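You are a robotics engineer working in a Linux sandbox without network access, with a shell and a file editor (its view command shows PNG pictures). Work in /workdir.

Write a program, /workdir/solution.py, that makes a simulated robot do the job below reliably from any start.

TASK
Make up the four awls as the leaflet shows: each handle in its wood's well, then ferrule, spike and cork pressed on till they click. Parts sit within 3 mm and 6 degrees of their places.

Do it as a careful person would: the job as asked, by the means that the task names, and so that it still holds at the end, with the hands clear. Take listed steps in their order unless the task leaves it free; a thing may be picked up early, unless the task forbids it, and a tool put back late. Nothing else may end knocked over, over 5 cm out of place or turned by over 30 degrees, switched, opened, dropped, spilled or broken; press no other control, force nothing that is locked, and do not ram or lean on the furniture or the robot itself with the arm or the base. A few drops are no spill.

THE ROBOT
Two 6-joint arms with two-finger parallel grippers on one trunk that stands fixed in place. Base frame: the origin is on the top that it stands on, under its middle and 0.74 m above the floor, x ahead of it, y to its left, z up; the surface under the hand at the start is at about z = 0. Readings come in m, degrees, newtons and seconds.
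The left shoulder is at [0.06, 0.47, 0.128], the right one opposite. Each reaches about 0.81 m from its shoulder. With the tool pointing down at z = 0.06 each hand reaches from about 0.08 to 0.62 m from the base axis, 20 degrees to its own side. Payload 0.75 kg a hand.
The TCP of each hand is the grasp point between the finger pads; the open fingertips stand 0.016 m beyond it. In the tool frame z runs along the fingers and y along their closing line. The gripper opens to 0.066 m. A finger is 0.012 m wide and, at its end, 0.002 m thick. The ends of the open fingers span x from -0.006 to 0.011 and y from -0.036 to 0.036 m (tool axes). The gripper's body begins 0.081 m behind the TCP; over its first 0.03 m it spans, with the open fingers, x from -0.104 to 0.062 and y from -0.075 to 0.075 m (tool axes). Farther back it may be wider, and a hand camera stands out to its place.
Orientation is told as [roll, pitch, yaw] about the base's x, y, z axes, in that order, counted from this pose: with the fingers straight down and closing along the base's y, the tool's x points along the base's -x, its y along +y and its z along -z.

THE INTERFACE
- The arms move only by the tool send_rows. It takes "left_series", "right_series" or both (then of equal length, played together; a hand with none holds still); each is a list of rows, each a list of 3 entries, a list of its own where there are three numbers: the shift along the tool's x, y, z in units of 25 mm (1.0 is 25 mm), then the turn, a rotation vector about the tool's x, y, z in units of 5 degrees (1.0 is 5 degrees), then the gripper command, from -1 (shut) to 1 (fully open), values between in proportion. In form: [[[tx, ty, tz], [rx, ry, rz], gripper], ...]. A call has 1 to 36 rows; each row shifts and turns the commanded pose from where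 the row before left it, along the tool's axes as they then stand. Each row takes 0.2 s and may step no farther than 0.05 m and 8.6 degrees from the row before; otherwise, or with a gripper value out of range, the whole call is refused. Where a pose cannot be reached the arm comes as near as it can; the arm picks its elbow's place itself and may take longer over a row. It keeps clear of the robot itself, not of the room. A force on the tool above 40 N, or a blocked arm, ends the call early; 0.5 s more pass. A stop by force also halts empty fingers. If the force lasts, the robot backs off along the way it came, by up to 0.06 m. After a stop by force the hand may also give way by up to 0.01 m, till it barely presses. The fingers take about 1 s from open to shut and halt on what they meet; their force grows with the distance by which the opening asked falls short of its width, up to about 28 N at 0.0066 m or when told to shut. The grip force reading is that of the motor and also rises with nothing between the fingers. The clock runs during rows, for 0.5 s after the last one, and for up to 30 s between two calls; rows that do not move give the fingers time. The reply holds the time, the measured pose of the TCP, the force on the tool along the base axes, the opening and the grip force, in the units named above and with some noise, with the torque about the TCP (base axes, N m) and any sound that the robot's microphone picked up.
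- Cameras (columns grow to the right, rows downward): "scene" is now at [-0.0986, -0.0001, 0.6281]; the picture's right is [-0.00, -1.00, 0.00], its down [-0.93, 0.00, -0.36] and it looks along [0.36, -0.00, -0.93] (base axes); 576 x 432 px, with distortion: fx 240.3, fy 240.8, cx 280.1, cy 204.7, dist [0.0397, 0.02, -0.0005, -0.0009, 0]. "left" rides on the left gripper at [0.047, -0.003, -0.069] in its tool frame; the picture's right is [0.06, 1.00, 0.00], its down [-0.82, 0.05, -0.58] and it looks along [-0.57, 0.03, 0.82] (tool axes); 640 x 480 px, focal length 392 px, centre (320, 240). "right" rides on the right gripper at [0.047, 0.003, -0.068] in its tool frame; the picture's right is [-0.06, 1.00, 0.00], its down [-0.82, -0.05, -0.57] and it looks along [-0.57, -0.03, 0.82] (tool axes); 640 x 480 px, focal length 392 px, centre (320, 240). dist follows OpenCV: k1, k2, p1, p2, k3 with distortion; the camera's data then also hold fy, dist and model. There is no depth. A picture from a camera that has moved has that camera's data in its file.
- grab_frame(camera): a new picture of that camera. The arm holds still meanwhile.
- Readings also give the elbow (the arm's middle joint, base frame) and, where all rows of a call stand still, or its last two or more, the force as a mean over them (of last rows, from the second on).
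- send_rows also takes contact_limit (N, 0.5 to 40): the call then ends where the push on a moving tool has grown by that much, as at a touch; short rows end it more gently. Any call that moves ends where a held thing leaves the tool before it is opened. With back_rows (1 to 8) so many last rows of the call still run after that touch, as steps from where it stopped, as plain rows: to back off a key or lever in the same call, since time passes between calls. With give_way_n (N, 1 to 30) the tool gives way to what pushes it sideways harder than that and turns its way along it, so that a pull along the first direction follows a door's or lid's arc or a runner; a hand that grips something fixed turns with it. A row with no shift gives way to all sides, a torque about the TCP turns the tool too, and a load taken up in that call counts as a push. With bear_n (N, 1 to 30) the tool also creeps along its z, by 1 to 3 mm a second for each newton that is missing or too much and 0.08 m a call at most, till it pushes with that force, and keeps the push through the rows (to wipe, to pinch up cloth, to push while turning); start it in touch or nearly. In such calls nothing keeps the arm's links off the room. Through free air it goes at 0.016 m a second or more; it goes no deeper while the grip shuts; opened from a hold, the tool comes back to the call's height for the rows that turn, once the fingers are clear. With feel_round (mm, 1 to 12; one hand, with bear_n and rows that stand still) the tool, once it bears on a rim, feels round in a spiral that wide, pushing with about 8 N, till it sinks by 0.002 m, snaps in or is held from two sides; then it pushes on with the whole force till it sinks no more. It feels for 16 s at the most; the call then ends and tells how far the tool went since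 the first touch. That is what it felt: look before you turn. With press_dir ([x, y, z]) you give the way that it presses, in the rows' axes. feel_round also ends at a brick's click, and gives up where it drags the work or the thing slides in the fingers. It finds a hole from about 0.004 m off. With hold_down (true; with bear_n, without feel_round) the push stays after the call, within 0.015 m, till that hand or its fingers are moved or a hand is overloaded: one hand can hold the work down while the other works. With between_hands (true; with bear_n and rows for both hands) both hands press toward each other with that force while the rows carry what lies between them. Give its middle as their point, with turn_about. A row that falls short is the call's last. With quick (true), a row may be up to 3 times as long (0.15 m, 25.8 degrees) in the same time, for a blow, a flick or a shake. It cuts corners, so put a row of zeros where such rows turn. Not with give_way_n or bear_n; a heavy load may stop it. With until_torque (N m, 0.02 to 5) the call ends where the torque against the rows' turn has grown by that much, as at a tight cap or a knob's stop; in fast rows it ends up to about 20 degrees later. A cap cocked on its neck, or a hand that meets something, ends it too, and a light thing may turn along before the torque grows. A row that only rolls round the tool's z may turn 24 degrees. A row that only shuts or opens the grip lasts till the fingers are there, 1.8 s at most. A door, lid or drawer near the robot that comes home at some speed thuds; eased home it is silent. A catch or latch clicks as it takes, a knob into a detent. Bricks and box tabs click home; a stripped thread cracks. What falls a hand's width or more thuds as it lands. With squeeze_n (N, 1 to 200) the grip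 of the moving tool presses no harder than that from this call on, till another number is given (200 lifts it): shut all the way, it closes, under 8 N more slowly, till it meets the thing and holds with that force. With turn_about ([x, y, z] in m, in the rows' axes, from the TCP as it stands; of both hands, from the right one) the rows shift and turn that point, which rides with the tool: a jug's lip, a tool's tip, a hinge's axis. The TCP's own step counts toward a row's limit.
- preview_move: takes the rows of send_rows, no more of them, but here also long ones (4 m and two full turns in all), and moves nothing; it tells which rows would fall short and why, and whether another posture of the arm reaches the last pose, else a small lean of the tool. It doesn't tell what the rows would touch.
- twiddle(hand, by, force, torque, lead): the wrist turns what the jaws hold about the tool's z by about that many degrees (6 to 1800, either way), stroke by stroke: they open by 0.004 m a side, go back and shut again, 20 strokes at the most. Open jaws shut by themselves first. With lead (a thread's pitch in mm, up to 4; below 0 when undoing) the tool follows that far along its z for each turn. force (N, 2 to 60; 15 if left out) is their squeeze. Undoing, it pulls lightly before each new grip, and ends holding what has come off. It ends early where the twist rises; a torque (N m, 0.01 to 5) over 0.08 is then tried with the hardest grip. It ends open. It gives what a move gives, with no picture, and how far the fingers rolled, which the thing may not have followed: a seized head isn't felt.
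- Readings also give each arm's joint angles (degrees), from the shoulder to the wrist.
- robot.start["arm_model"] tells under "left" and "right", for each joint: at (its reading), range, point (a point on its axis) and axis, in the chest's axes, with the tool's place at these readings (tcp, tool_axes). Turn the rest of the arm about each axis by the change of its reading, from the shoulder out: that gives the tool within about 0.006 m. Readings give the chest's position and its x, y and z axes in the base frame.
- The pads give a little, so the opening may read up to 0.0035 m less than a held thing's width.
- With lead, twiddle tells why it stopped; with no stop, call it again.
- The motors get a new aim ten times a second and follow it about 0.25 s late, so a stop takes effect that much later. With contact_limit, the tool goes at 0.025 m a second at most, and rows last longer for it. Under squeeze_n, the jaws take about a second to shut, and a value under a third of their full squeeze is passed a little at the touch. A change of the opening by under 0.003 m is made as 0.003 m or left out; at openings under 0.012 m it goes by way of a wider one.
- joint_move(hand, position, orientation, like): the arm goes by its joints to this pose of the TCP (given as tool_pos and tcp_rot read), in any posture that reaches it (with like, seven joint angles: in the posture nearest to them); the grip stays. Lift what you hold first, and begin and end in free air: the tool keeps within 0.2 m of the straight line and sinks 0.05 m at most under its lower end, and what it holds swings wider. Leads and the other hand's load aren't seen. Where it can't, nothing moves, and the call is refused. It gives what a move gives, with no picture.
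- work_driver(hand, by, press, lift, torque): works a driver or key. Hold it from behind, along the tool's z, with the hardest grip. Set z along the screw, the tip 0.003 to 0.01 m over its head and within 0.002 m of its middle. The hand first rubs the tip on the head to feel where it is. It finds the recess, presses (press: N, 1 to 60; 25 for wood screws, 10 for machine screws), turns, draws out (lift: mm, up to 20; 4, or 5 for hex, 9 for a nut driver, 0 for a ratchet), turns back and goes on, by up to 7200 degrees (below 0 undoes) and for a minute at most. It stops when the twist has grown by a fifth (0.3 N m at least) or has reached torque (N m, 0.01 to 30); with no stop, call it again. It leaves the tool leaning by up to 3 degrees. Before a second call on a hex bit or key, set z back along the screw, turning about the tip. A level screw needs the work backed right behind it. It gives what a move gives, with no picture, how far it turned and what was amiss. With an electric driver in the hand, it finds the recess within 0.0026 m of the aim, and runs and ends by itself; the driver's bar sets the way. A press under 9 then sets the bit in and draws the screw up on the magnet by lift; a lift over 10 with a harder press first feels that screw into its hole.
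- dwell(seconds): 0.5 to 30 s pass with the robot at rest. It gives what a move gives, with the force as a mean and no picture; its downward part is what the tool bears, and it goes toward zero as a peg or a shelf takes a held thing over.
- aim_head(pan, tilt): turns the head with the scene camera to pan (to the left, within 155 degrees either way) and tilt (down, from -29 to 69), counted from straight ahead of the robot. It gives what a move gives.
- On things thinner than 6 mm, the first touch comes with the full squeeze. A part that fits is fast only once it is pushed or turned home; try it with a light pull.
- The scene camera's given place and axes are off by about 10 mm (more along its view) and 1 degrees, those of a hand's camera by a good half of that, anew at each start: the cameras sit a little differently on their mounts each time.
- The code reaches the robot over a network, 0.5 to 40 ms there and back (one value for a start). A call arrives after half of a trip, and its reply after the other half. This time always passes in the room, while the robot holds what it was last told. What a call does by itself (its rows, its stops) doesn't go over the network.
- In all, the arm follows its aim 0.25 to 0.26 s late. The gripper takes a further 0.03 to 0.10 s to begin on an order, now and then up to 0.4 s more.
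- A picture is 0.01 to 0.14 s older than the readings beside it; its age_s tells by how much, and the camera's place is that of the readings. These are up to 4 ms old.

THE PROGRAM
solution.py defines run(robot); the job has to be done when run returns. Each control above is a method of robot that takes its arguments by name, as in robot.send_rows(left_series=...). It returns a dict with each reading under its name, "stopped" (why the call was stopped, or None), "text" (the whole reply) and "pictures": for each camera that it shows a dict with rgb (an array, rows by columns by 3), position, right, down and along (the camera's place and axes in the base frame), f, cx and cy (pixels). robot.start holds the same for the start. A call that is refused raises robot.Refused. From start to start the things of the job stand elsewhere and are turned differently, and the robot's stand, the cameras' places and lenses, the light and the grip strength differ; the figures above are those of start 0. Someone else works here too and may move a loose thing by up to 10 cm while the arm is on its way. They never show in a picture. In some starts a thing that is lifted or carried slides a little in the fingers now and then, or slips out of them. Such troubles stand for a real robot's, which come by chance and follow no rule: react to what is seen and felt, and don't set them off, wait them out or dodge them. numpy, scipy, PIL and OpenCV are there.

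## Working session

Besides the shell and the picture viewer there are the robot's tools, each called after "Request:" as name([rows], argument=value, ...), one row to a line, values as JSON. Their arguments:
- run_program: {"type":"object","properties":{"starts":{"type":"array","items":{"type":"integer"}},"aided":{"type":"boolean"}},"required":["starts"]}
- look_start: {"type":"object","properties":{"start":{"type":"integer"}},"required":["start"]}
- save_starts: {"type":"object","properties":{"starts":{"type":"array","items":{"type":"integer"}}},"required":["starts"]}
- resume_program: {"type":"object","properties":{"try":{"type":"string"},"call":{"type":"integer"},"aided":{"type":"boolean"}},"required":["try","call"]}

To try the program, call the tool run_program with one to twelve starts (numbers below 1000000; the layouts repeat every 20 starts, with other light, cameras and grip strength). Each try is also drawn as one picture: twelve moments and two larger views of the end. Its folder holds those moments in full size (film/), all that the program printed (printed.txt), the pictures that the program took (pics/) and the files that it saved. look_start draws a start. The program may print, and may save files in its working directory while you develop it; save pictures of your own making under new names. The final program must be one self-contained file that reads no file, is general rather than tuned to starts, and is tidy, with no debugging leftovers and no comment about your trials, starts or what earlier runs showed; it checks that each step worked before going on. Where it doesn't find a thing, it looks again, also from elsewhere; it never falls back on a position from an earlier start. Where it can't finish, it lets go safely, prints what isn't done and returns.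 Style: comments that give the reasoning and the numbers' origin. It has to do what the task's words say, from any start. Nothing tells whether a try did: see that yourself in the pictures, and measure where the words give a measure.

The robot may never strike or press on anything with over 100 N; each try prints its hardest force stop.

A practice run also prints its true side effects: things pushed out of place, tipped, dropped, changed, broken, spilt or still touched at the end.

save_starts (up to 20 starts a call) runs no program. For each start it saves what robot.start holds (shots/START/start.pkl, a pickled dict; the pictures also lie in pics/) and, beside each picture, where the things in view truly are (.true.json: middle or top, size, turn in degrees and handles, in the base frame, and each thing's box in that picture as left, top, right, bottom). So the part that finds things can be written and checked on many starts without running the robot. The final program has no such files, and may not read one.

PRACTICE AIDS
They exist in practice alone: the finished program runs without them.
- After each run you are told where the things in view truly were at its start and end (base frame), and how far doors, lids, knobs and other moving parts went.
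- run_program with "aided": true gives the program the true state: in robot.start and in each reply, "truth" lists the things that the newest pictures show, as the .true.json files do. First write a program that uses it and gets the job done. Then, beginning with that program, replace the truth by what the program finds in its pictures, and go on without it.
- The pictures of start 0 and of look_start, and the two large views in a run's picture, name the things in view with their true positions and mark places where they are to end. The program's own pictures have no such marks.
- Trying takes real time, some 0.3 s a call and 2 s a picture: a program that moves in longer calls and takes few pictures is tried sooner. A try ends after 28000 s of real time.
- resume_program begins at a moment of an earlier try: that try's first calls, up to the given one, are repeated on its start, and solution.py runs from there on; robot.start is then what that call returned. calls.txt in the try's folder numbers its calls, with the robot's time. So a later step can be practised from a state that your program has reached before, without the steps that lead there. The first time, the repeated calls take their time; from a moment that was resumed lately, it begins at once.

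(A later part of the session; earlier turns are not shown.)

Request:
run_program(starts=[176,177,178,179,180,181,182,183,184,185,186,187])

```text
start 176: the program ran to its end; ended at 1653 s after 895 calls; force stops 0; side effects: none; picture: runs/055_start176/film.png
truly, at the start (base frame, m): blackwood handle middle [0.282, 0.337, 0.04], turned 174.0 degrees; boxwood handle middle [0.185, 0.175, 0.04], turned 102.0 degrees; padauk handle middle [0.307, 0.442, 0.04], turned 144.0 degrees; purpleheart handle middle [0.342, 0.148, 0.04], turned -44.0 degrees; brass ferrule middle [0.371, 0.244, 0.007], turned 60.0 degrees; steel spike middle [0.344, -0.177, 0.052], turned 67.0 degrees; brass ferrule middle [0.202, 0.334, 0.007], turned -2.0 degrees; steel spike middle [0.328, -0.214, 0.052], turned 67.0 degrees; cork guard middle [0.346, -0.037, 0.008], turned -120.0 degrees; brass ferrule middle [0.107, 0.153, 0.007], turned 165.0 degrees; steel spike middle [0.313, -0.251, 0.052], turned 67.0 degrees; cork guard middle [0.207, 0.081, 0.008], turned 52.0 degrees; brass ferrule middle [0.321, -0.078, 0.007], turned 28.0 degrees; steel spike middle [0.297, -0.288, 0.052], turned 67.0 degrees; cork guard middle [-0.003, -0.212, 0.008], turned -47.0 degrees; leaflet middle [0.53, 0.081, 0.133], turned -89.0 degrees
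truly, at the end (base frame, m): blackwood handle middle [0.268, 0.186, 0.05], turned 151.0 degrees; boxwood handle middle [0.268, 0.122, 0.05], turned 111.0 degrees; padauk handle middle [0.268, 0.058, 0.05], turned 93.0 degrees; purpleheart handle middle [0.268, -0.006, 0.05], turned -66.0 degrees; brass ferrule middle [0.268, 0.186, 0.083], turned 60.0 degrees; steel spike middle [0.268, -0.006, 0.112], turned 89.0 degrees; cork guard middle [0.268, 0.186, 0.153], turned 30.0 degrees; brass ferrule middle [0.268, 0.122, 0.083], turned -14.0 degrees; steel spike middle [0.268, 0.058, 0.112], turned 89.0 degrees; cork guard middle [0.268, -0.006, 0.153], turned -41.0 degrees; brass ferrule middle [0.268, 0.058, 0.083], turned -113.0 degrees; steel spike middle [0.268, 0.122, 0.112], turned 59.0 degrees; cork guard middle [0.268, 0.122, 0.153], turned 55.0 degrees; brass ferrule middle [0.268, -0.006, 0.083], turned 127.0 degrees; steel spike middle [0.268, 0.186, 0.112], turned 73.0 degrees; cork guard middle [0.268, 0.058, 0.153], turned -87.0 degrees
All four awls are made up.

start 177: the program ran to its end; ended at 1500 s after 841 calls; force stops 0; side effects: none; picture: runs/055_start177/film.png
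truly, at the start (base frame, m): blackwood handle middle [0.268, -0.02, 0.04], turned 104.0 degrees; boxwood handle middle [0.157, 0.172, 0.04], turned 0.0 degrees; padauk handle middle [0.342, 0.2, 0.04], turned 45.0 degrees; purpleheart handle middle [0.221, 0.355, 0.04], turned -159.0 degrees; brass ferrule middle [0.472, 0.089, 0.007], turned -59.0 degrees; steel spike middle [0.37, -0.292, 0.052], turned 130.0 degrees; cork guard middle [0.134, -0.248, 0.008], turned -178.0 degrees; brass ferrule middle [0.264, 0.056, 0.007], turned -121.0 degrees; steel spike middle [0.396, -0.323, 0.052], turned 130.0 degrees; cork guard middle [0.202, -0.1, 0.008], turned 130.0 degrees; brass ferrule middle [0.447, -0.139, 0.007], turned 75.0 degrees; steel spike middle [0.421, -0.354, 0.052], turned 130.0 degrees; cork guard middle [0.124, -0.322, 0.008], turned 170.0 degrees; brass ferrule middle [0.22, -0.014, 0.007], turned -50.0 degrees; steel spike middle [0.447, -0.385, 0.052], turned 130.0 degrees; cork guard middle [0.311, -0.198, 0.008], turned 167.0 degrees
truly, at the end (base frame, m): blackwood handle middle [0.368, 0.086, 0.05], turned 116.0 degrees; boxwood handle middle [0.368, 0.022, 0.05], turned 52.0 degrees; padauk handle middle [0.368, -0.042, 0.05], turned 28.0 degrees; purpleheart handle middle [0.368, -0.106, 0.05], turned -113.0 degrees; brass ferrule middle [0.368, 0.086, 0.083], turned -87.0 degrees; steel spike middle [0.368, 0.086, 0.112], turned -170.0 degrees; cork guard middle [0.368, -0.106, 0.153], turned 150.0 degrees; brass ferrule middle [0.368, 0.022, 0.083], turned -106.0 degrees; steel spike middle [0.368, 0.022, 0.112], turned -162.0 degrees; cork guard middle [0.368, 0.086, 0.153], turned 48.0 degrees; brass ferrule middle [0.368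, -0.042, 0.083], turned 115.0 degrees; steel spike middle [0.368, -0.042, 0.112], turned -135.0 degrees; cork guard middle [0.368, -0.042, 0.153], turned 179.0 degrees; brass ferrule middle [0.368, -0.106, 0.083], turned -70.0 degrees; steel spike middle [0.368, -0.106, 0.112], turned 171.0 degrees; cork guard middle [0.368, 0.022, 0.153], turned -69.0 degrees
Setback: there was no free path
All four awls are made up.

start 178: the program ran to its end; ended at 1544 s after 843 calls; force stops 0; side effects: none; picture: runs/055_start178/film.png
truly, at the start (base frame, m): blackwood handle middle [0.418, 0.41, 0.04], turned 47.0 degrees; boxwood handle middle [0.273, 0.134, 0.04], turned 165.0 degrees; padauk handle middle [0.204, 0.238, 0.04], turned -168.0 degrees; purpleheart handle middle [0.135, 0.082, 0.04], turned -154.0 degrees; brass ferrule middle [0.39, 0.254, 0.007], turned 65.0 degrees; steel spike middle [0.314, -0.239, 0.052], turned 108.0 degrees; cork guard middle [0.253, 0.215, 0.008], turned -89.0 degrees; brass ferrule middle [0.404, 0.361, 0.007], turned -83.0 degrees; steel spike middle [0.326, -0.277, 0.052], turned 108.0 degrees; cork guard middle [0.541, -0.355, 0.008], turned -1.0 degrees; brass ferrule middle [0.328, 0.286, 0.007], turned -19.0 degrees; steel spike middle [0.339, -0.315, 0.052], turned 108.0 degrees; cork guard middle [0.228, 0.008, 0.008], turned -39.0 degrees; brass ferrule middle [0.233, -0.245, 0.007], turned 139.0 degrees; steel spike middle [0.352, -0.352, 0.052], turned 108.0 degrees; cork guard middle [0.099, -0.091, 0.008], turned 11.0 degrees
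truly, at the end (base frame, m): blackwood handle middle [0.368, 0.086, 0.05], turned 78.0 degrees; boxwood handle middle [0.368, 0.022, 0.05], turned 162.0 degrees; padauk handle middle [0.368, -0.042, 0.05], turned -165.0 degrees; purpleheart handle middle [0.368, -0.106, 0.05], turned -110.0 degrees; brass ferrule middle [0.368, -0.042, 0.083], turned 45.0 degrees; steel spike middle [0.368, -0.106, 0.112], turned 121.0 degrees; cork guard middle [0.368, 0.022, 0.153], turned 151.0 degrees; brass ferrule middle [0.368, 0.022, 0.083], turned -126.0 degrees; steel spike middle [0.368, -0.042, 0.112], turned 52.0 degrees; cork guard middle [0.368, 0.086, 0.153], turned -164.0 degrees; brass ferrule middle [0.368, 0.086, 0.083], turned -29.0 degrees; steel spike middle [0.368, 0.022, 0.112], turned 103.0 degrees; cork guard middle [0.368, -0.106, 0.153], turned 171.0 degrees; brass ferrule middle [0.368, -0.106, 0.083], turned 55.0 degrees; steel spike middle [0.368, 0.086, 0.112], turned 107.0 degrees; cork guard middle [0.368, -0.042, 0.153], turned -58.0 degrees
Setback: stopped in row 6 (left hand): the held thing left the tool; the commanded pose is now the measured one
All four awls are made up.

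start 179: the program ran to its end; ended at 1505 s after 852 calls; force stops 0; side effects: none; picture: runs/055_start179/film.png
truly, at the start (base frame, m): blackwood handle middle [0.356, 0.257, 0.04], turned 10.0 degrees; boxwood handle middle [0.111, 0.132, 0.04], turned 124.0 degrees; padauk handle middle [0.204, 0.365, 0.04], turned 63.0 degrees; purpleheart handle middle [0.146, 0.058, 0.04], turned 66.0 degrees; brass ferrule middle [0.053, 0.321, 0.007], turned 164.0 degrees; steel spike middle [0.367, -0.04, 0.052], turned 57.0 degrees; cork guard middle [0.084, -0.21, 0.008], turned 26.0 degrees; brass ferrule middle [0.141, -0.155, 0.007], turned 62.0 degrees; steel spike middle [0.345, -0.074, 0.052], turned 57.0 degrees; cork guard middle [0.351, 0.149, 0.008], turned -44.0 degrees; brass ferrule middle [0.372, 0.106, 0.007], turned 160.0 degrees; steel spike middle [0.324, -0.107, 0.052], turned 57.0 degrees; cork guard middle [0.033, -0.291, 0.008], turned 41.0 degrees; brass ferrule middle [0.343, -0.218, 0.007], turned -179.0 degrees; steel spike middle [0.302, -0.141, 0.052], turned 57.0 degrees; cork guard middle [0.187, -0.096, 0.008], turned 167.0 degrees
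truly, at the end (base frame, m): blackwood handle middle [0.268, 0.186, 0.05], turned 10.0 degrees; boxwood handle middle [0.268, 0.122, 0.05], turned 59.0 degrees; padauk handle middle [0.268, 0.058, 0.05], turned 37.0 degrees; purpleheart handle middle [0.268, -0.006, 0.05], turned 144.0 degrees; brass ferrule middle [0.268, 0.186, 0.083], turned 105.0 degrees; steel spike middle [0.268, 0.186, 0.112], turned 90.0 degrees; cork guard middle [0.268, 0.058, 0.153], turned -79.0 degrees; brass ferrule middle [0.268, 0.058, 0.083], turned 10.0 degrees; steel spike middle [0.268, 0.122, 0.112], turned 103.0 degrees; cork guard middle [0.268, 0.186, 0.153], turned 27.0 degrees; brass ferrule middle [0.268, 0.122, 0.083], turned 148.0 degrees; steel spike middle [0.268, -0.006, 0.112], turned 74.0 degrees; cork guard middle [0.268, -0.006, 0.153], turned -83.0 degrees; brass ferrule middle [0.268, -0.006, 0.083], turned 170.0 degrees; steel spike middle [0.268, 0.058, 0.112], turned 79.0 degrees; cork guard middle [0.268, 0.122, 0.153], turned -75.0 degrees
Setback: the ferrule was not seen
Setback: the cork was not where it had been
All four awls are made up.

start 180: the program ran to its end; ended at 1397 s after 773 calls; force stops 0; side effects: none; picture: runs/055_start180/film.png
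truly, at the start (base frame, m): blackwood handle middle [0.153, 0.104, 0.04], turned 146.0 degrees; boxwood handle middle [0.339, 0.286, 0.04], turned 69.0 degrees; padauk handle middle [0.1, 0.201, 0.04], turned -155.0 degrees; purpleheart handle middle [0.224, 0.299, 0.04], turned 80.0 degrees; brass ferrule middle [0.456, 0.331, 0.007], turned -29.0 degrees; steel spike middle [0.394, -0.154, 0.052], turned 87.0 degrees; cork guard middle [0.25, -0.162, 0.008], turned -45.0 degrees; brass ferrule middle [0.187, 0.167, 0.007], turned -120.0 degrees; steel spike middle [0.392, -0.194, 0.052], turned 87.0 degrees; cork guard middle [0.386, -0.344, 0.008], turned 2.0 degrees; brass ferrule middle [0.223, 0.214, 0.007], turned -41.0 degrees; steel spike middle [0.391, -0.234, 0.052], turned 87.0 degrees; cork guard middle [0.088, -0.09, 0.008], turned -7.0 degrees; brass ferrule middle [0.253, -0.239, 0.007], turned 32.0 degrees; steel spike middle [0.389, -0.274, 0.052], turned 87.0 degrees; cork guard middle [0.187, 0.014, 0.008], turned 167.0 degrees
truly, at the end (base frame, m): blackwood handle middle [0.318, 0.136, 0.05], turned -160.0 degrees; boxwood handle middle [0.318, 0.072, 0.05], turned 38.0 degrees; padauk handle middle [0.318, 0.009, 0.05], turned -85.0 degrees; purpleheart handle middle [0.318, -0.056, 0.05], turned 69.0 degrees; brass ferrule middle [0.318, 0.072, 0.083], turned 151.0 degrees; steel spike middle [0.318, -0.056, 0.112], turned 90.0 degrees; cork guard middle [0.318, -0.056, 0.153], turned -40.0 degrees; brass ferrule middle [0.318, 0.136, 0.083], turned -105.0 degrees; steel spike middle [0.318, 0.009, 0.112], turned 64.0 degrees; cork guard middle [0.318, 0.136, 0.153], turned -81.0 degrees; brass ferrule middle [0.318, 0.009, 0.083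], turned -26.0 degrees; steel spike middle [0.318, 0.072, 0.112], turned 106.0 degrees; cork guard middle [0.318, 0.072, 0.153], turned -68.0 degrees; brass ferrule middle [0.318, -0.056, 0.083], turned 43.0 degrees; steel spike middle [0.318, 0.136, 0.112], turned 90.0 degrees; cork guard middle [0.318, 0.009, 0.153], turned 149.0 degrees
All four awls are made up.

start 181: the program ran to its end; ended at 1344 s after 755 calls; force stops 0; side effects: none; picture: runs/055_start181/film.png
truly, at the start (base frame, m): blackwood handle middle [0.303, 0.178, 0.04], turned 8.0 degrees; boxwood handle middle [0.272, 0.427, 0.04], turned 12.0 degrees; padauk handle middle [0.345, 0.424, 0.04], turned -37.0 degrees; purpleheart handle middle [0.249, 0.162, 0.04], turned -71.0 degrees; brass ferrule middle [0.198, 0.368, 0.007], turned 109.0 degrees; steel spike middle [0.504, -0.147, 0.052], turned 105.0 degrees; cork guard middle [0.179, -0.186, 0.008], turned 81.0 degrees; brass ferrule middle [0.21, 0.243, 0.007], turned -88.0 degrees; steel spike middle [0.515, -0.186, 0.052], turned 105.0 degrees; cork guard middle [0.233, -0.265, 0.008], turned -30.0 degrees; brass ferrule middle [0.407, 0.339, 0.007], turned -90.0 degrees; steel spike middle [0.525, -0.224, 0.052], turned 105.0 degrees; cork guard middle [0.35, -0.106, 0.008], turned -110.0 degrees; brass ferrule middle [0.177, 0.284, 0.007], turned -147.0 degrees; steel spike middle [0.536, -0.263, 0.052], turned 105.0 degrees; cork guard middle [0.274, -0.109, 0.008], turned -7.0 degrees
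truly, at the end (base frame, m): blackwood handle middle [0.368, 0.186, 0.05], turned 15.0 degrees; boxwood handle middle [0.368, 0.122, 0.05], turned -27.0 degrees; padauk handle middle [0.368, 0.058, 0.05], turned -88.0 degrees; purpleheart handle middle [0.368, -0.006, 0.05], turned -70.0 degrees; brass ferrule middle [0.368, 0.122, 0.083], turned 96.0 degrees; steel spike middle [0.368, 0.186, 0.112], turned -179.0 degrees; cork guard middle [0.368, 0.122, 0.153], turned -162.0 degrees; brass ferrule middle [0.368, 0.186, 0.083], turned -67.0 degrees; steel spike middle [0.368, -0.006, 0.112], turned 131.0 degrees; cork guard middle [0.368, 0.186, 0.153], turned -111.0 degrees; brass ferrule middle [0.368, -0.006, 0.083], turned -124.0 degrees; steel spike middle [0.368, 0.058, 0.112], turned 106.0 degrees; cork guard middle [0.368, -0.006, 0.153], turned -54.0 degrees; brass ferrule middle [0.368, 0.058, 0.083], turned -142.0 degrees; steel spike middle [0.368, 0.122, 0.112], turned 111.0 degrees; cork guard middle [0.368, 0.058, 0.153], turned -92.0 degrees
All four awls are made up.

start 182: the program ran to its end; ended at 1582 s after 883 calls; force stops 0; side effects: none; picture: runs/055_start182/film.png
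truly, at the start (base frame, m): blackwood handle middle [0.162, 0.32, 0.04], turned -168.0 degrees; boxwood handle middle [0.313, 0.064, 0.04], turned -12.0 degrees; padauk handle middle [0.095, 0.012, 0.04], turned -90.0 degrees; purpleheart handle middle [0.002, 0.2, 0.04], turned -27.0 degrees; brass ferrule middle [0.282, -0.105, 0.007], turned -31.0 degrees; steel spike middle [0.311, -0.225, 0.052], turned 91.0 degrees; cork guard middle [0.32, 0.008, 0.008], turned 112.0 degrees; brass ferrule middle [0.271, 0.216, 0.007], turned -88.0 degrees; steel spike middle [0.312, -0.265, 0.052], turned 91.0 degrees; cork guard middle [0.218, -0.412, 0.008], turned 157.0 degrees; brass ferrule middle [0.09, -0.072, 0.007], turned 120.0 degrees; steel spike middle [0.312, -0.305, 0.052], turned 91.0 degrees; cork guard middle [0.302, -0.167, 0.008], turned -133.0 degrees; brass ferrule middle [0.176, 0.173, 0.007], turned -180.0 degrees; steel spike middle [0.313, -0.345, 0.052], turned 91.0 degrees; cork guard middle [0.238, -0.191, 0.008], turned 171.0 degrees
truly, at the end (base frame, m): blackwood handle middle [0.218, 0.086, 0.05], turned 179.0 degrees; boxwood handle middle [0.218, 0.022, 0.05], turned -2.0 degrees; padauk handle middle [0.218, -0.042, 0.05], turned -62.0 degrees; purpleheart handle middle [0.218, -0.106, 0.05], turned 12.0 degrees; brass ferrule middle [0.218, -0.106, 0.083], turned -134.0 degrees; steel spike middle [0.218, 0.022, 0.112], turned 72.0 degrees; cork guard middle [0.218, 0.086, 0.153], turned 31.0 degrees; brass ferrule middle [0.218, 0.022, 0.083], turned -100.0 degrees; steel spike middle [0.218, -0.042, 0.112], turned 68.0 degrees; cork guard middle [0.218, 0.022, 0.153], turned -30.0 degrees; brass ferrule middle [0.218, -0.042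, 0.083], turned 66.0 degrees; cork guard middle [0.218, -0.106, 0.153], turned -25.0 degrees; brass ferrule middle [0.218, 0.086, 0.083], turned 172.0 degrees; steel spike middle [0.218, 0.086, 0.112], turned 141.0 degrees; cork guard middle [0.218, -0.042, 0.153], turned -32.0 degrees; star knob middle [0.18, -0.62, 0.012], turned 90.0 degrees
Setback: the cork was not seen
Setback: there was no free path
All four awls are made up.

start 183: the program ran to its end; ended at 1453 s after 809 calls; force stops 0; side effects: none; picture: runs/055_start183/film.png
truly, at the start (base frame, m): blackwood handle middle [0.253, 0.304, 0.04], turned -85.0 degrees; boxwood handle middle [0.362, 0.345, 0.04], turned 106.0 degrees; padauk handle middle [0.276, 0.431, 0.04], turned 152.0 degrees; purpleheart handle middle [0.335, 0.027, 0.04], turned -20.0 degrees; brass ferrule middle [0.337, 0.184, 0.007], turned -117.0 degrees; steel spike middle [0.375, -0.125, 0.052], turned 77.0 degrees; cork guard middle [0.238, -0.122, 0.008], turned -145.0 degrees; brass ferrule middle [0.333, 0.425, 0.007], turned 161.0 degrees; steel spike middle [0.366, -0.164, 0.052], turned 77.0 degrees; cork guard middle [0.129, 0.092, 0.008], turned -71.0 degrees; brass ferrule middle [0.147, -0.017, 0.007], turned 58.0 degrees; steel spike middle [0.357, -0.203, 0.052], turned 77.0 degrees; cork guard middle [0.371, -0.066, 0.008], turned -143.0 degrees; brass ferrule middle [0.028, 0.229, 0.007], turned 56.0 degrees; steel spike middle [0.348, -0.242, 0.052], turned 77.0 degrees; cork guard middle [0.179, -0.277, 0.008], turned -81.0 degrees
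truly, at the end (base frame, m): blackwood handle middle [0.268, 0.186, 0.05], turned -92.0 degrees; boxwood handle middle [0.268, 0.122, 0.05], turned 92.0 degrees; padauk handle middle [0.268, 0.058, 0.05], turned 106.0 degrees; purpleheart handle middle [0.268, -0.006, 0.05], turned -27.0 degrees; brass ferrule middle [0.268, 0.058, 0.083], turned -20.0 degrees; steel spike middle [0.268, 0.186, 0.112], turned 61.0 degrees; cork guard middle [0.268, 0.058, 0.153], turned -38.0 degrees; brass ferrule middle [0.268, 0.122, 0.083], turned 113.0 degrees; cork guard middle [0.268, 0.186, 0.153], turned 41.0 degrees; brass ferrule middle [0.268, -0.006, 0.083], turned -25.0 degrees; cork guard middle [0.268, -0.006, 0.153], turned -40.0 degrees; brass ferrule middle [0.268, 0.186, 0.083], turned -59.0 degrees; steel spike middle [0.268, 0.122, 0.112], turned 77.0 degrees; cork guard middle [0.268, 0.122, 0.153], turned -72.0 degrees; star knob middle [0.23, -0.52, 0.012], turned 90.0 degrees; padauk segment middle [0.225, -0.625, 0.011], turned -93.0 degrees
All four awls are made up.

start 184: the program ran to its end; ended at 1471 s after 818 calls; force stops 0; side effects: none; picture: runs/055_start184/film.png
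truly, at the start (base frame, m): blackwood handle middle [0.371, 0.37, 0.04], turned 41.0 degrees; boxwood handle middle [0.172, 0.138, 0.04], turned 85.0 degrees; padauk handle middle [0.015, 0.144, 0.04], turned -132.0 degrees; purpleheart handle middle [0.295, 0.307, 0.04], turned 160.0 degrees; brass ferrule middle [0.377, 0.074, 0.007], turned 132.0 degrees; steel spike middle [0.227, -0.166, 0.052], turned 83.0 degrees; cork guard middle [0.039, -0.21, 0.008], turned -43.0 degrees; brass ferrule middle [0.178, -0.029, 0.007], turned -111.0 degrees; steel spike middle [0.222, -0.205, 0.052], turned 83.0 degrees; cork guard middle [0.282, -0.123, 0.008], turned 177.0 degrees; brass ferrule middle [0.311, 0.367, 0.007], turned -20.0 degrees; steel spike middle [0.217, -0.245, 0.052], turned 83.0 degrees; cork guard middle [0.383, 0.121, 0.008], turned 107.0 degrees; brass ferrule middle [0.135, 0.286, 0.007], turned 88.0 degrees; steel spike middle [0.212, -0.285, 0.052], turned 83.0 degrees; cork guard middle [0.349, -0.043, 0.008], turned 133.0 degrees
truly, at the end (base frame, m): blackwood handle middle [0.268, 0.186, 0.05], turned -7.0 degrees; boxwood handle middle [0.268, 0.122, 0.05], turned 90.0 degrees; padauk handle middle [0.268, 0.058, 0.05], turned -117.0 degrees; purpleheart handle middle [0.268, -0.006, 0.05], turned 133.0 degrees; brass ferrule middle [0.268, 0.058, 0.083], turned 157.0 degrees; steel spike middle [0.268, 0.186, 0.112], turned 127.0 degrees; cork guard middle [0.268, 0.058, 0.153], turned -44.0 degrees; brass ferrule middle [0.268, -0.006, 0.083], turned 141.0 degrees; cork guard middle [0.268, -0.006, 0.153], turned -94.0 degrees; brass ferrule middle [0.268, 0.122, 0.083], turned -59.0 degrees; steel spike middle [0.268, 0.058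, 0.112], turned 92.0 degrees; cork guard middle [0.268, 0.186, 0.153], turned 106.0 degrees; brass ferrule middle [0.268, 0.186, 0.083], turned 103.0 degrees; steel spike middle [0.268, 0.122, 0.112], turned 50.0 degrees; cork guard middle [0.268, 0.122, 0.153], turned 31.0 degrees; star knob middle [0.23, -0.52, 0.012], turned 90.0 degrees
All four awls are made up.

start 185: the program ran to its end; ended at 1466 s after 809 calls; force stops 0; side effects: none; picture: runs/055_start185/film.png
truly, at the start (base frame, m): blackwood handle middle [0.187, 0.273, 0.04], turned -124.0 degrees; boxwood handle middle [0.231, 0.01, 0.04], turned -136.0 degrees; padauk handle middle [0.446, 0.432, 0.04], turned 145.0 degrees; purpleheart handle middle [0.393, 0.293, 0.04], turned -149.0 degrees; brass ferrule middle [0.464, 0.246, 0.007], turned 140.0 degrees; steel spike middle [0.417, -0.28, 0.052], turned 93.0 degrees; cork guard middle [0.11, -0.152, 0.008], turned -109.0 degrees; brass ferrule middle [0.363, 0.225, 0.007], turned -56.0 degrees; steel spike middle [0.419, -0.32, 0.052], turned 93.0 degrees; cork guard middle [0.482, -0.086, 0.008], turned -27.0 degrees; brass ferrule middle [0.278, 0.127, 0.007], turned -18.0 degrees; steel spike middle [0.421, -0.36, 0.052], turned 93.0 degrees; cork guard middle [0.316, -0.2, 0.008], turned 135.0 degrees; brass ferrule middle [0.438, 0.03, 0.007], turned 92.0 degrees; steel spike middle [0.422, -0.4, 0.052], turned 93.0 degrees; cork guard middle [0.263, -0.257, 0.008], turned 74.0 degrees
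truly, at the end (base frame, m): blackwood handle middle [0.368, 0.086, 0.05], turned -111.0 degrees; boxwood handle middle [0.368, 0.022, 0.05], turned -123.0 degrees; padauk handle middle [0.368, -0.042, 0.05], turned 87.0 degrees; purpleheart handle middle [0.368, -0.106, 0.05], turned 149.0 degrees; brass ferrule middle [0.368, -0.042, 0.083], turned 113.0 degrees; cork guard middle [0.368, 0.086, 0.153], turned -146.0 degrees; brass ferrule middle [0.368, 0.086, 0.083], turned -66.0 degrees; cork guard middle [0.368, 0.022, 0.153], turned 58.0 degrees; brass ferrule middle [0.368, 0.022, 0.083], turned -52.0 degrees; steel spike middle [0.368, 0.022, 0.112], turned 106.0 degrees; cork guard middle [0.368, -0.042, 0.153], turned -96.0 degrees; brass ferrule middle [0.368, -0.106, 0.083], turned 152.0 degrees; steel spike middle [0.368, 0.086, 0.112], turned 113.0 degrees; cork guard middle [0.368, -0.106, 0.153], turned -85.0 degrees; star knob middle [0.33, -0.62, 0.012], turned 90.0 degrees; drilled spike block middle [0.416, -0.34, 0.014], turned -88.0 degrees
All four awls are made up.

start 186: the program ran to its end; ended at 1573 s after 875 calls; force stops 0; side effects: none; picture: runs/055_start186/film.png
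truly, at the start (base frame, m): blackwood handle middle [0.443, 0.298, 0.04], turned 68.0 degrees; boxwood handle middle [0.36, -0.116, 0.04], turned 103.0 degrees; padauk handle middle [0.085, 0.029, 0.04], turned 83.0 degrees; purpleheart handle middle [0.164, 0.342, 0.04], turned 113.0 degrees; brass ferrule middle [0.182, 0.234, 0.007], turned 158.0 degrees; steel spike middle [0.211, -0.251, 0.052], turned 69.0 degrees; cork guard middle [0.31, 0.034, 0.008], turned 71.0 degrees; brass ferrule middle [0.118, 0.193, 0.007], turned -156.0 degrees; steel spike middle [0.197, -0.288, 0.052], turned 69.0 degrees; cork guard middle [0.174, -0.091, 0.008], turned -62.0 degrees; brass ferrule middle [0.181, 0.167, 0.007], turned 115.0 degrees; steel spike middle [0.183, -0.326, 0.052], turned 69.0 degrees; cork guard middle [0.141, -0.136, 0.008], turned -108.0 degrees; brass ferrule middle [0.351, 0.117, 0.007], turned 46.0 degrees; steel spike middle [0.169, -0.363, 0.052], turned 69.0 degrees; cork guard middle [0.349, -0.174, 0.008], turned -73.0 degrees
truly, at the end (base frame, m): blackwood handle middle [0.268, 0.086, 0.05], turned 38.0 degrees; boxwood handle middle [0.268, 0.022, 0.05], turned 127.0 degrees; padauk handle middle [0.268, -0.042, 0.05], turned 120.0 degrees; purpleheart handle middle [0.268, -0.106, 0.05], turned -128.0 degrees; brass ferrule middle [0.268, 0.086, 0.083], turned 164.0 degrees; steel spike middle [0.268, 0.086, 0.112], turned -151.0 degrees; cork guard middle [0.268, 0.022, 0.153], turned 29.0 degrees; brass ferrule middle [0.268, -0.106, 0.083], turned -103.0 degrees; steel spike middle [0.268, 0.022, 0.112], turned 73.0 degrees; cork guard middle [0.268, -0.106, 0.153], turned -89.0 degrees; brass ferrule middle [0.268, 0.022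, 0.083], turned 120.0 degrees; steel spike middle [0.268, -0.042, 0.112], turned 62.0 degrees; cork guard middle [0.268, -0.042, 0.153], turned -25.0 degrees; brass ferrule middle [0.268, -0.042, 0.083], turned 123.0 degrees; steel spike middle [0.268, -0.106, 0.112], turned 100.0 degrees; cork guard middle [0.268, 0.086, 0.153], turned -80.0 degrees
Setback: the cork was not where it had been
All four awls are made up.

start 187: the program ran to its end; ended at 1390 s after 778 calls; force stops 0; side effects: none; picture: runs/055_start187/film.png
truly, at the start (base frame, m): blackwood handle middle [0.106, 0.21, 0.04], turned 97.0 degrees; boxwood handle middle [0.233, 0.41, 0.04], turned -36.0 degrees; padauk handle middle [0.358, 0.32, 0.04], turned -109.0 degrees; purpleheart handle middle [0.258, 0.346, 0.04], turned 37.0 degrees; brass ferrule middle [0.182, 0.078, 0.007], turned -108.0 degrees; steel spike middle [0.371, -0.07, 0.052], turned 65.0 degrees; cork guard middle [0.325, -0.313, 0.008], turned 98.0 degrees; brass ferrule middle [0.053, 0.21, 0.007], turned 64.0 degrees; steel spike middle [0.354, -0.106, 0.052], turned 65.0 degrees; cork guard middle [0.282, -0.25, 0.008], turned 30.0 degrees; brass ferrule middle [0.049, 0.064, 0.007], turned 168.0 degrees; steel spike middle [0.337, -0.143, 0.052], turned 65.0 degrees; cork guard middle [0.332, -0.001, 0.008], turned -39.0 degrees; brass ferrule middle [0.391, 0.17, 0.007], turned 4.0 degrees; steel spike middle [0.32, -0.179, 0.052], turned 65.0 degrees; cork guard middle [0.35, -0.242, 0.008], turned -141.0 degrees
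truly, at the end (base frame, m): blackwood handle middle [0.268, 0.236, 0.05], turned 56.0 degrees; boxwood handle middle [0.268, 0.172, 0.05], turned -66.0 degrees; padauk handle middle [0.268, 0.108, 0.05], turned -136.0 degrees; purpleheart handle middle [0.268, 0.044, 0.05], turned 5.0 degrees; brass ferrule middle [0.268, 0.236, 0.083], turned 25.0 degrees; steel spike middle [0.268, 0.236, 0.112], turned 81.0 degrees; cork guard middle [0.268, 0.044, 0.153], turned -40.0 degrees; brass ferrule middle [0.268, 0.172, 0.083], turned -14.0 degrees; steel spike middle [0.268, 0.172, 0.112], turned 101.0 degrees; cork guard middle [0.268, 0.172, 0.153], turned -97.0 degrees; brass ferrule middle [0.268, 0.044, 0.083], turned -149.0 degrees; steel spike middle [0.268, 0.044, 0.112], turned 89.0 degrees; cork guard middle [0.268, 0.108, 0.153], turned -95.0 degrees; brass ferrule middle [0.268, 0.108, 0.083], turned 92.0 degrees; steel spike middle [0.268, 0.108, 0.112], turned 91.0 degrees; cork guard middle [0.268, 0.236, 0.153], turned 57.0 degrees
All four awls are made up.
```

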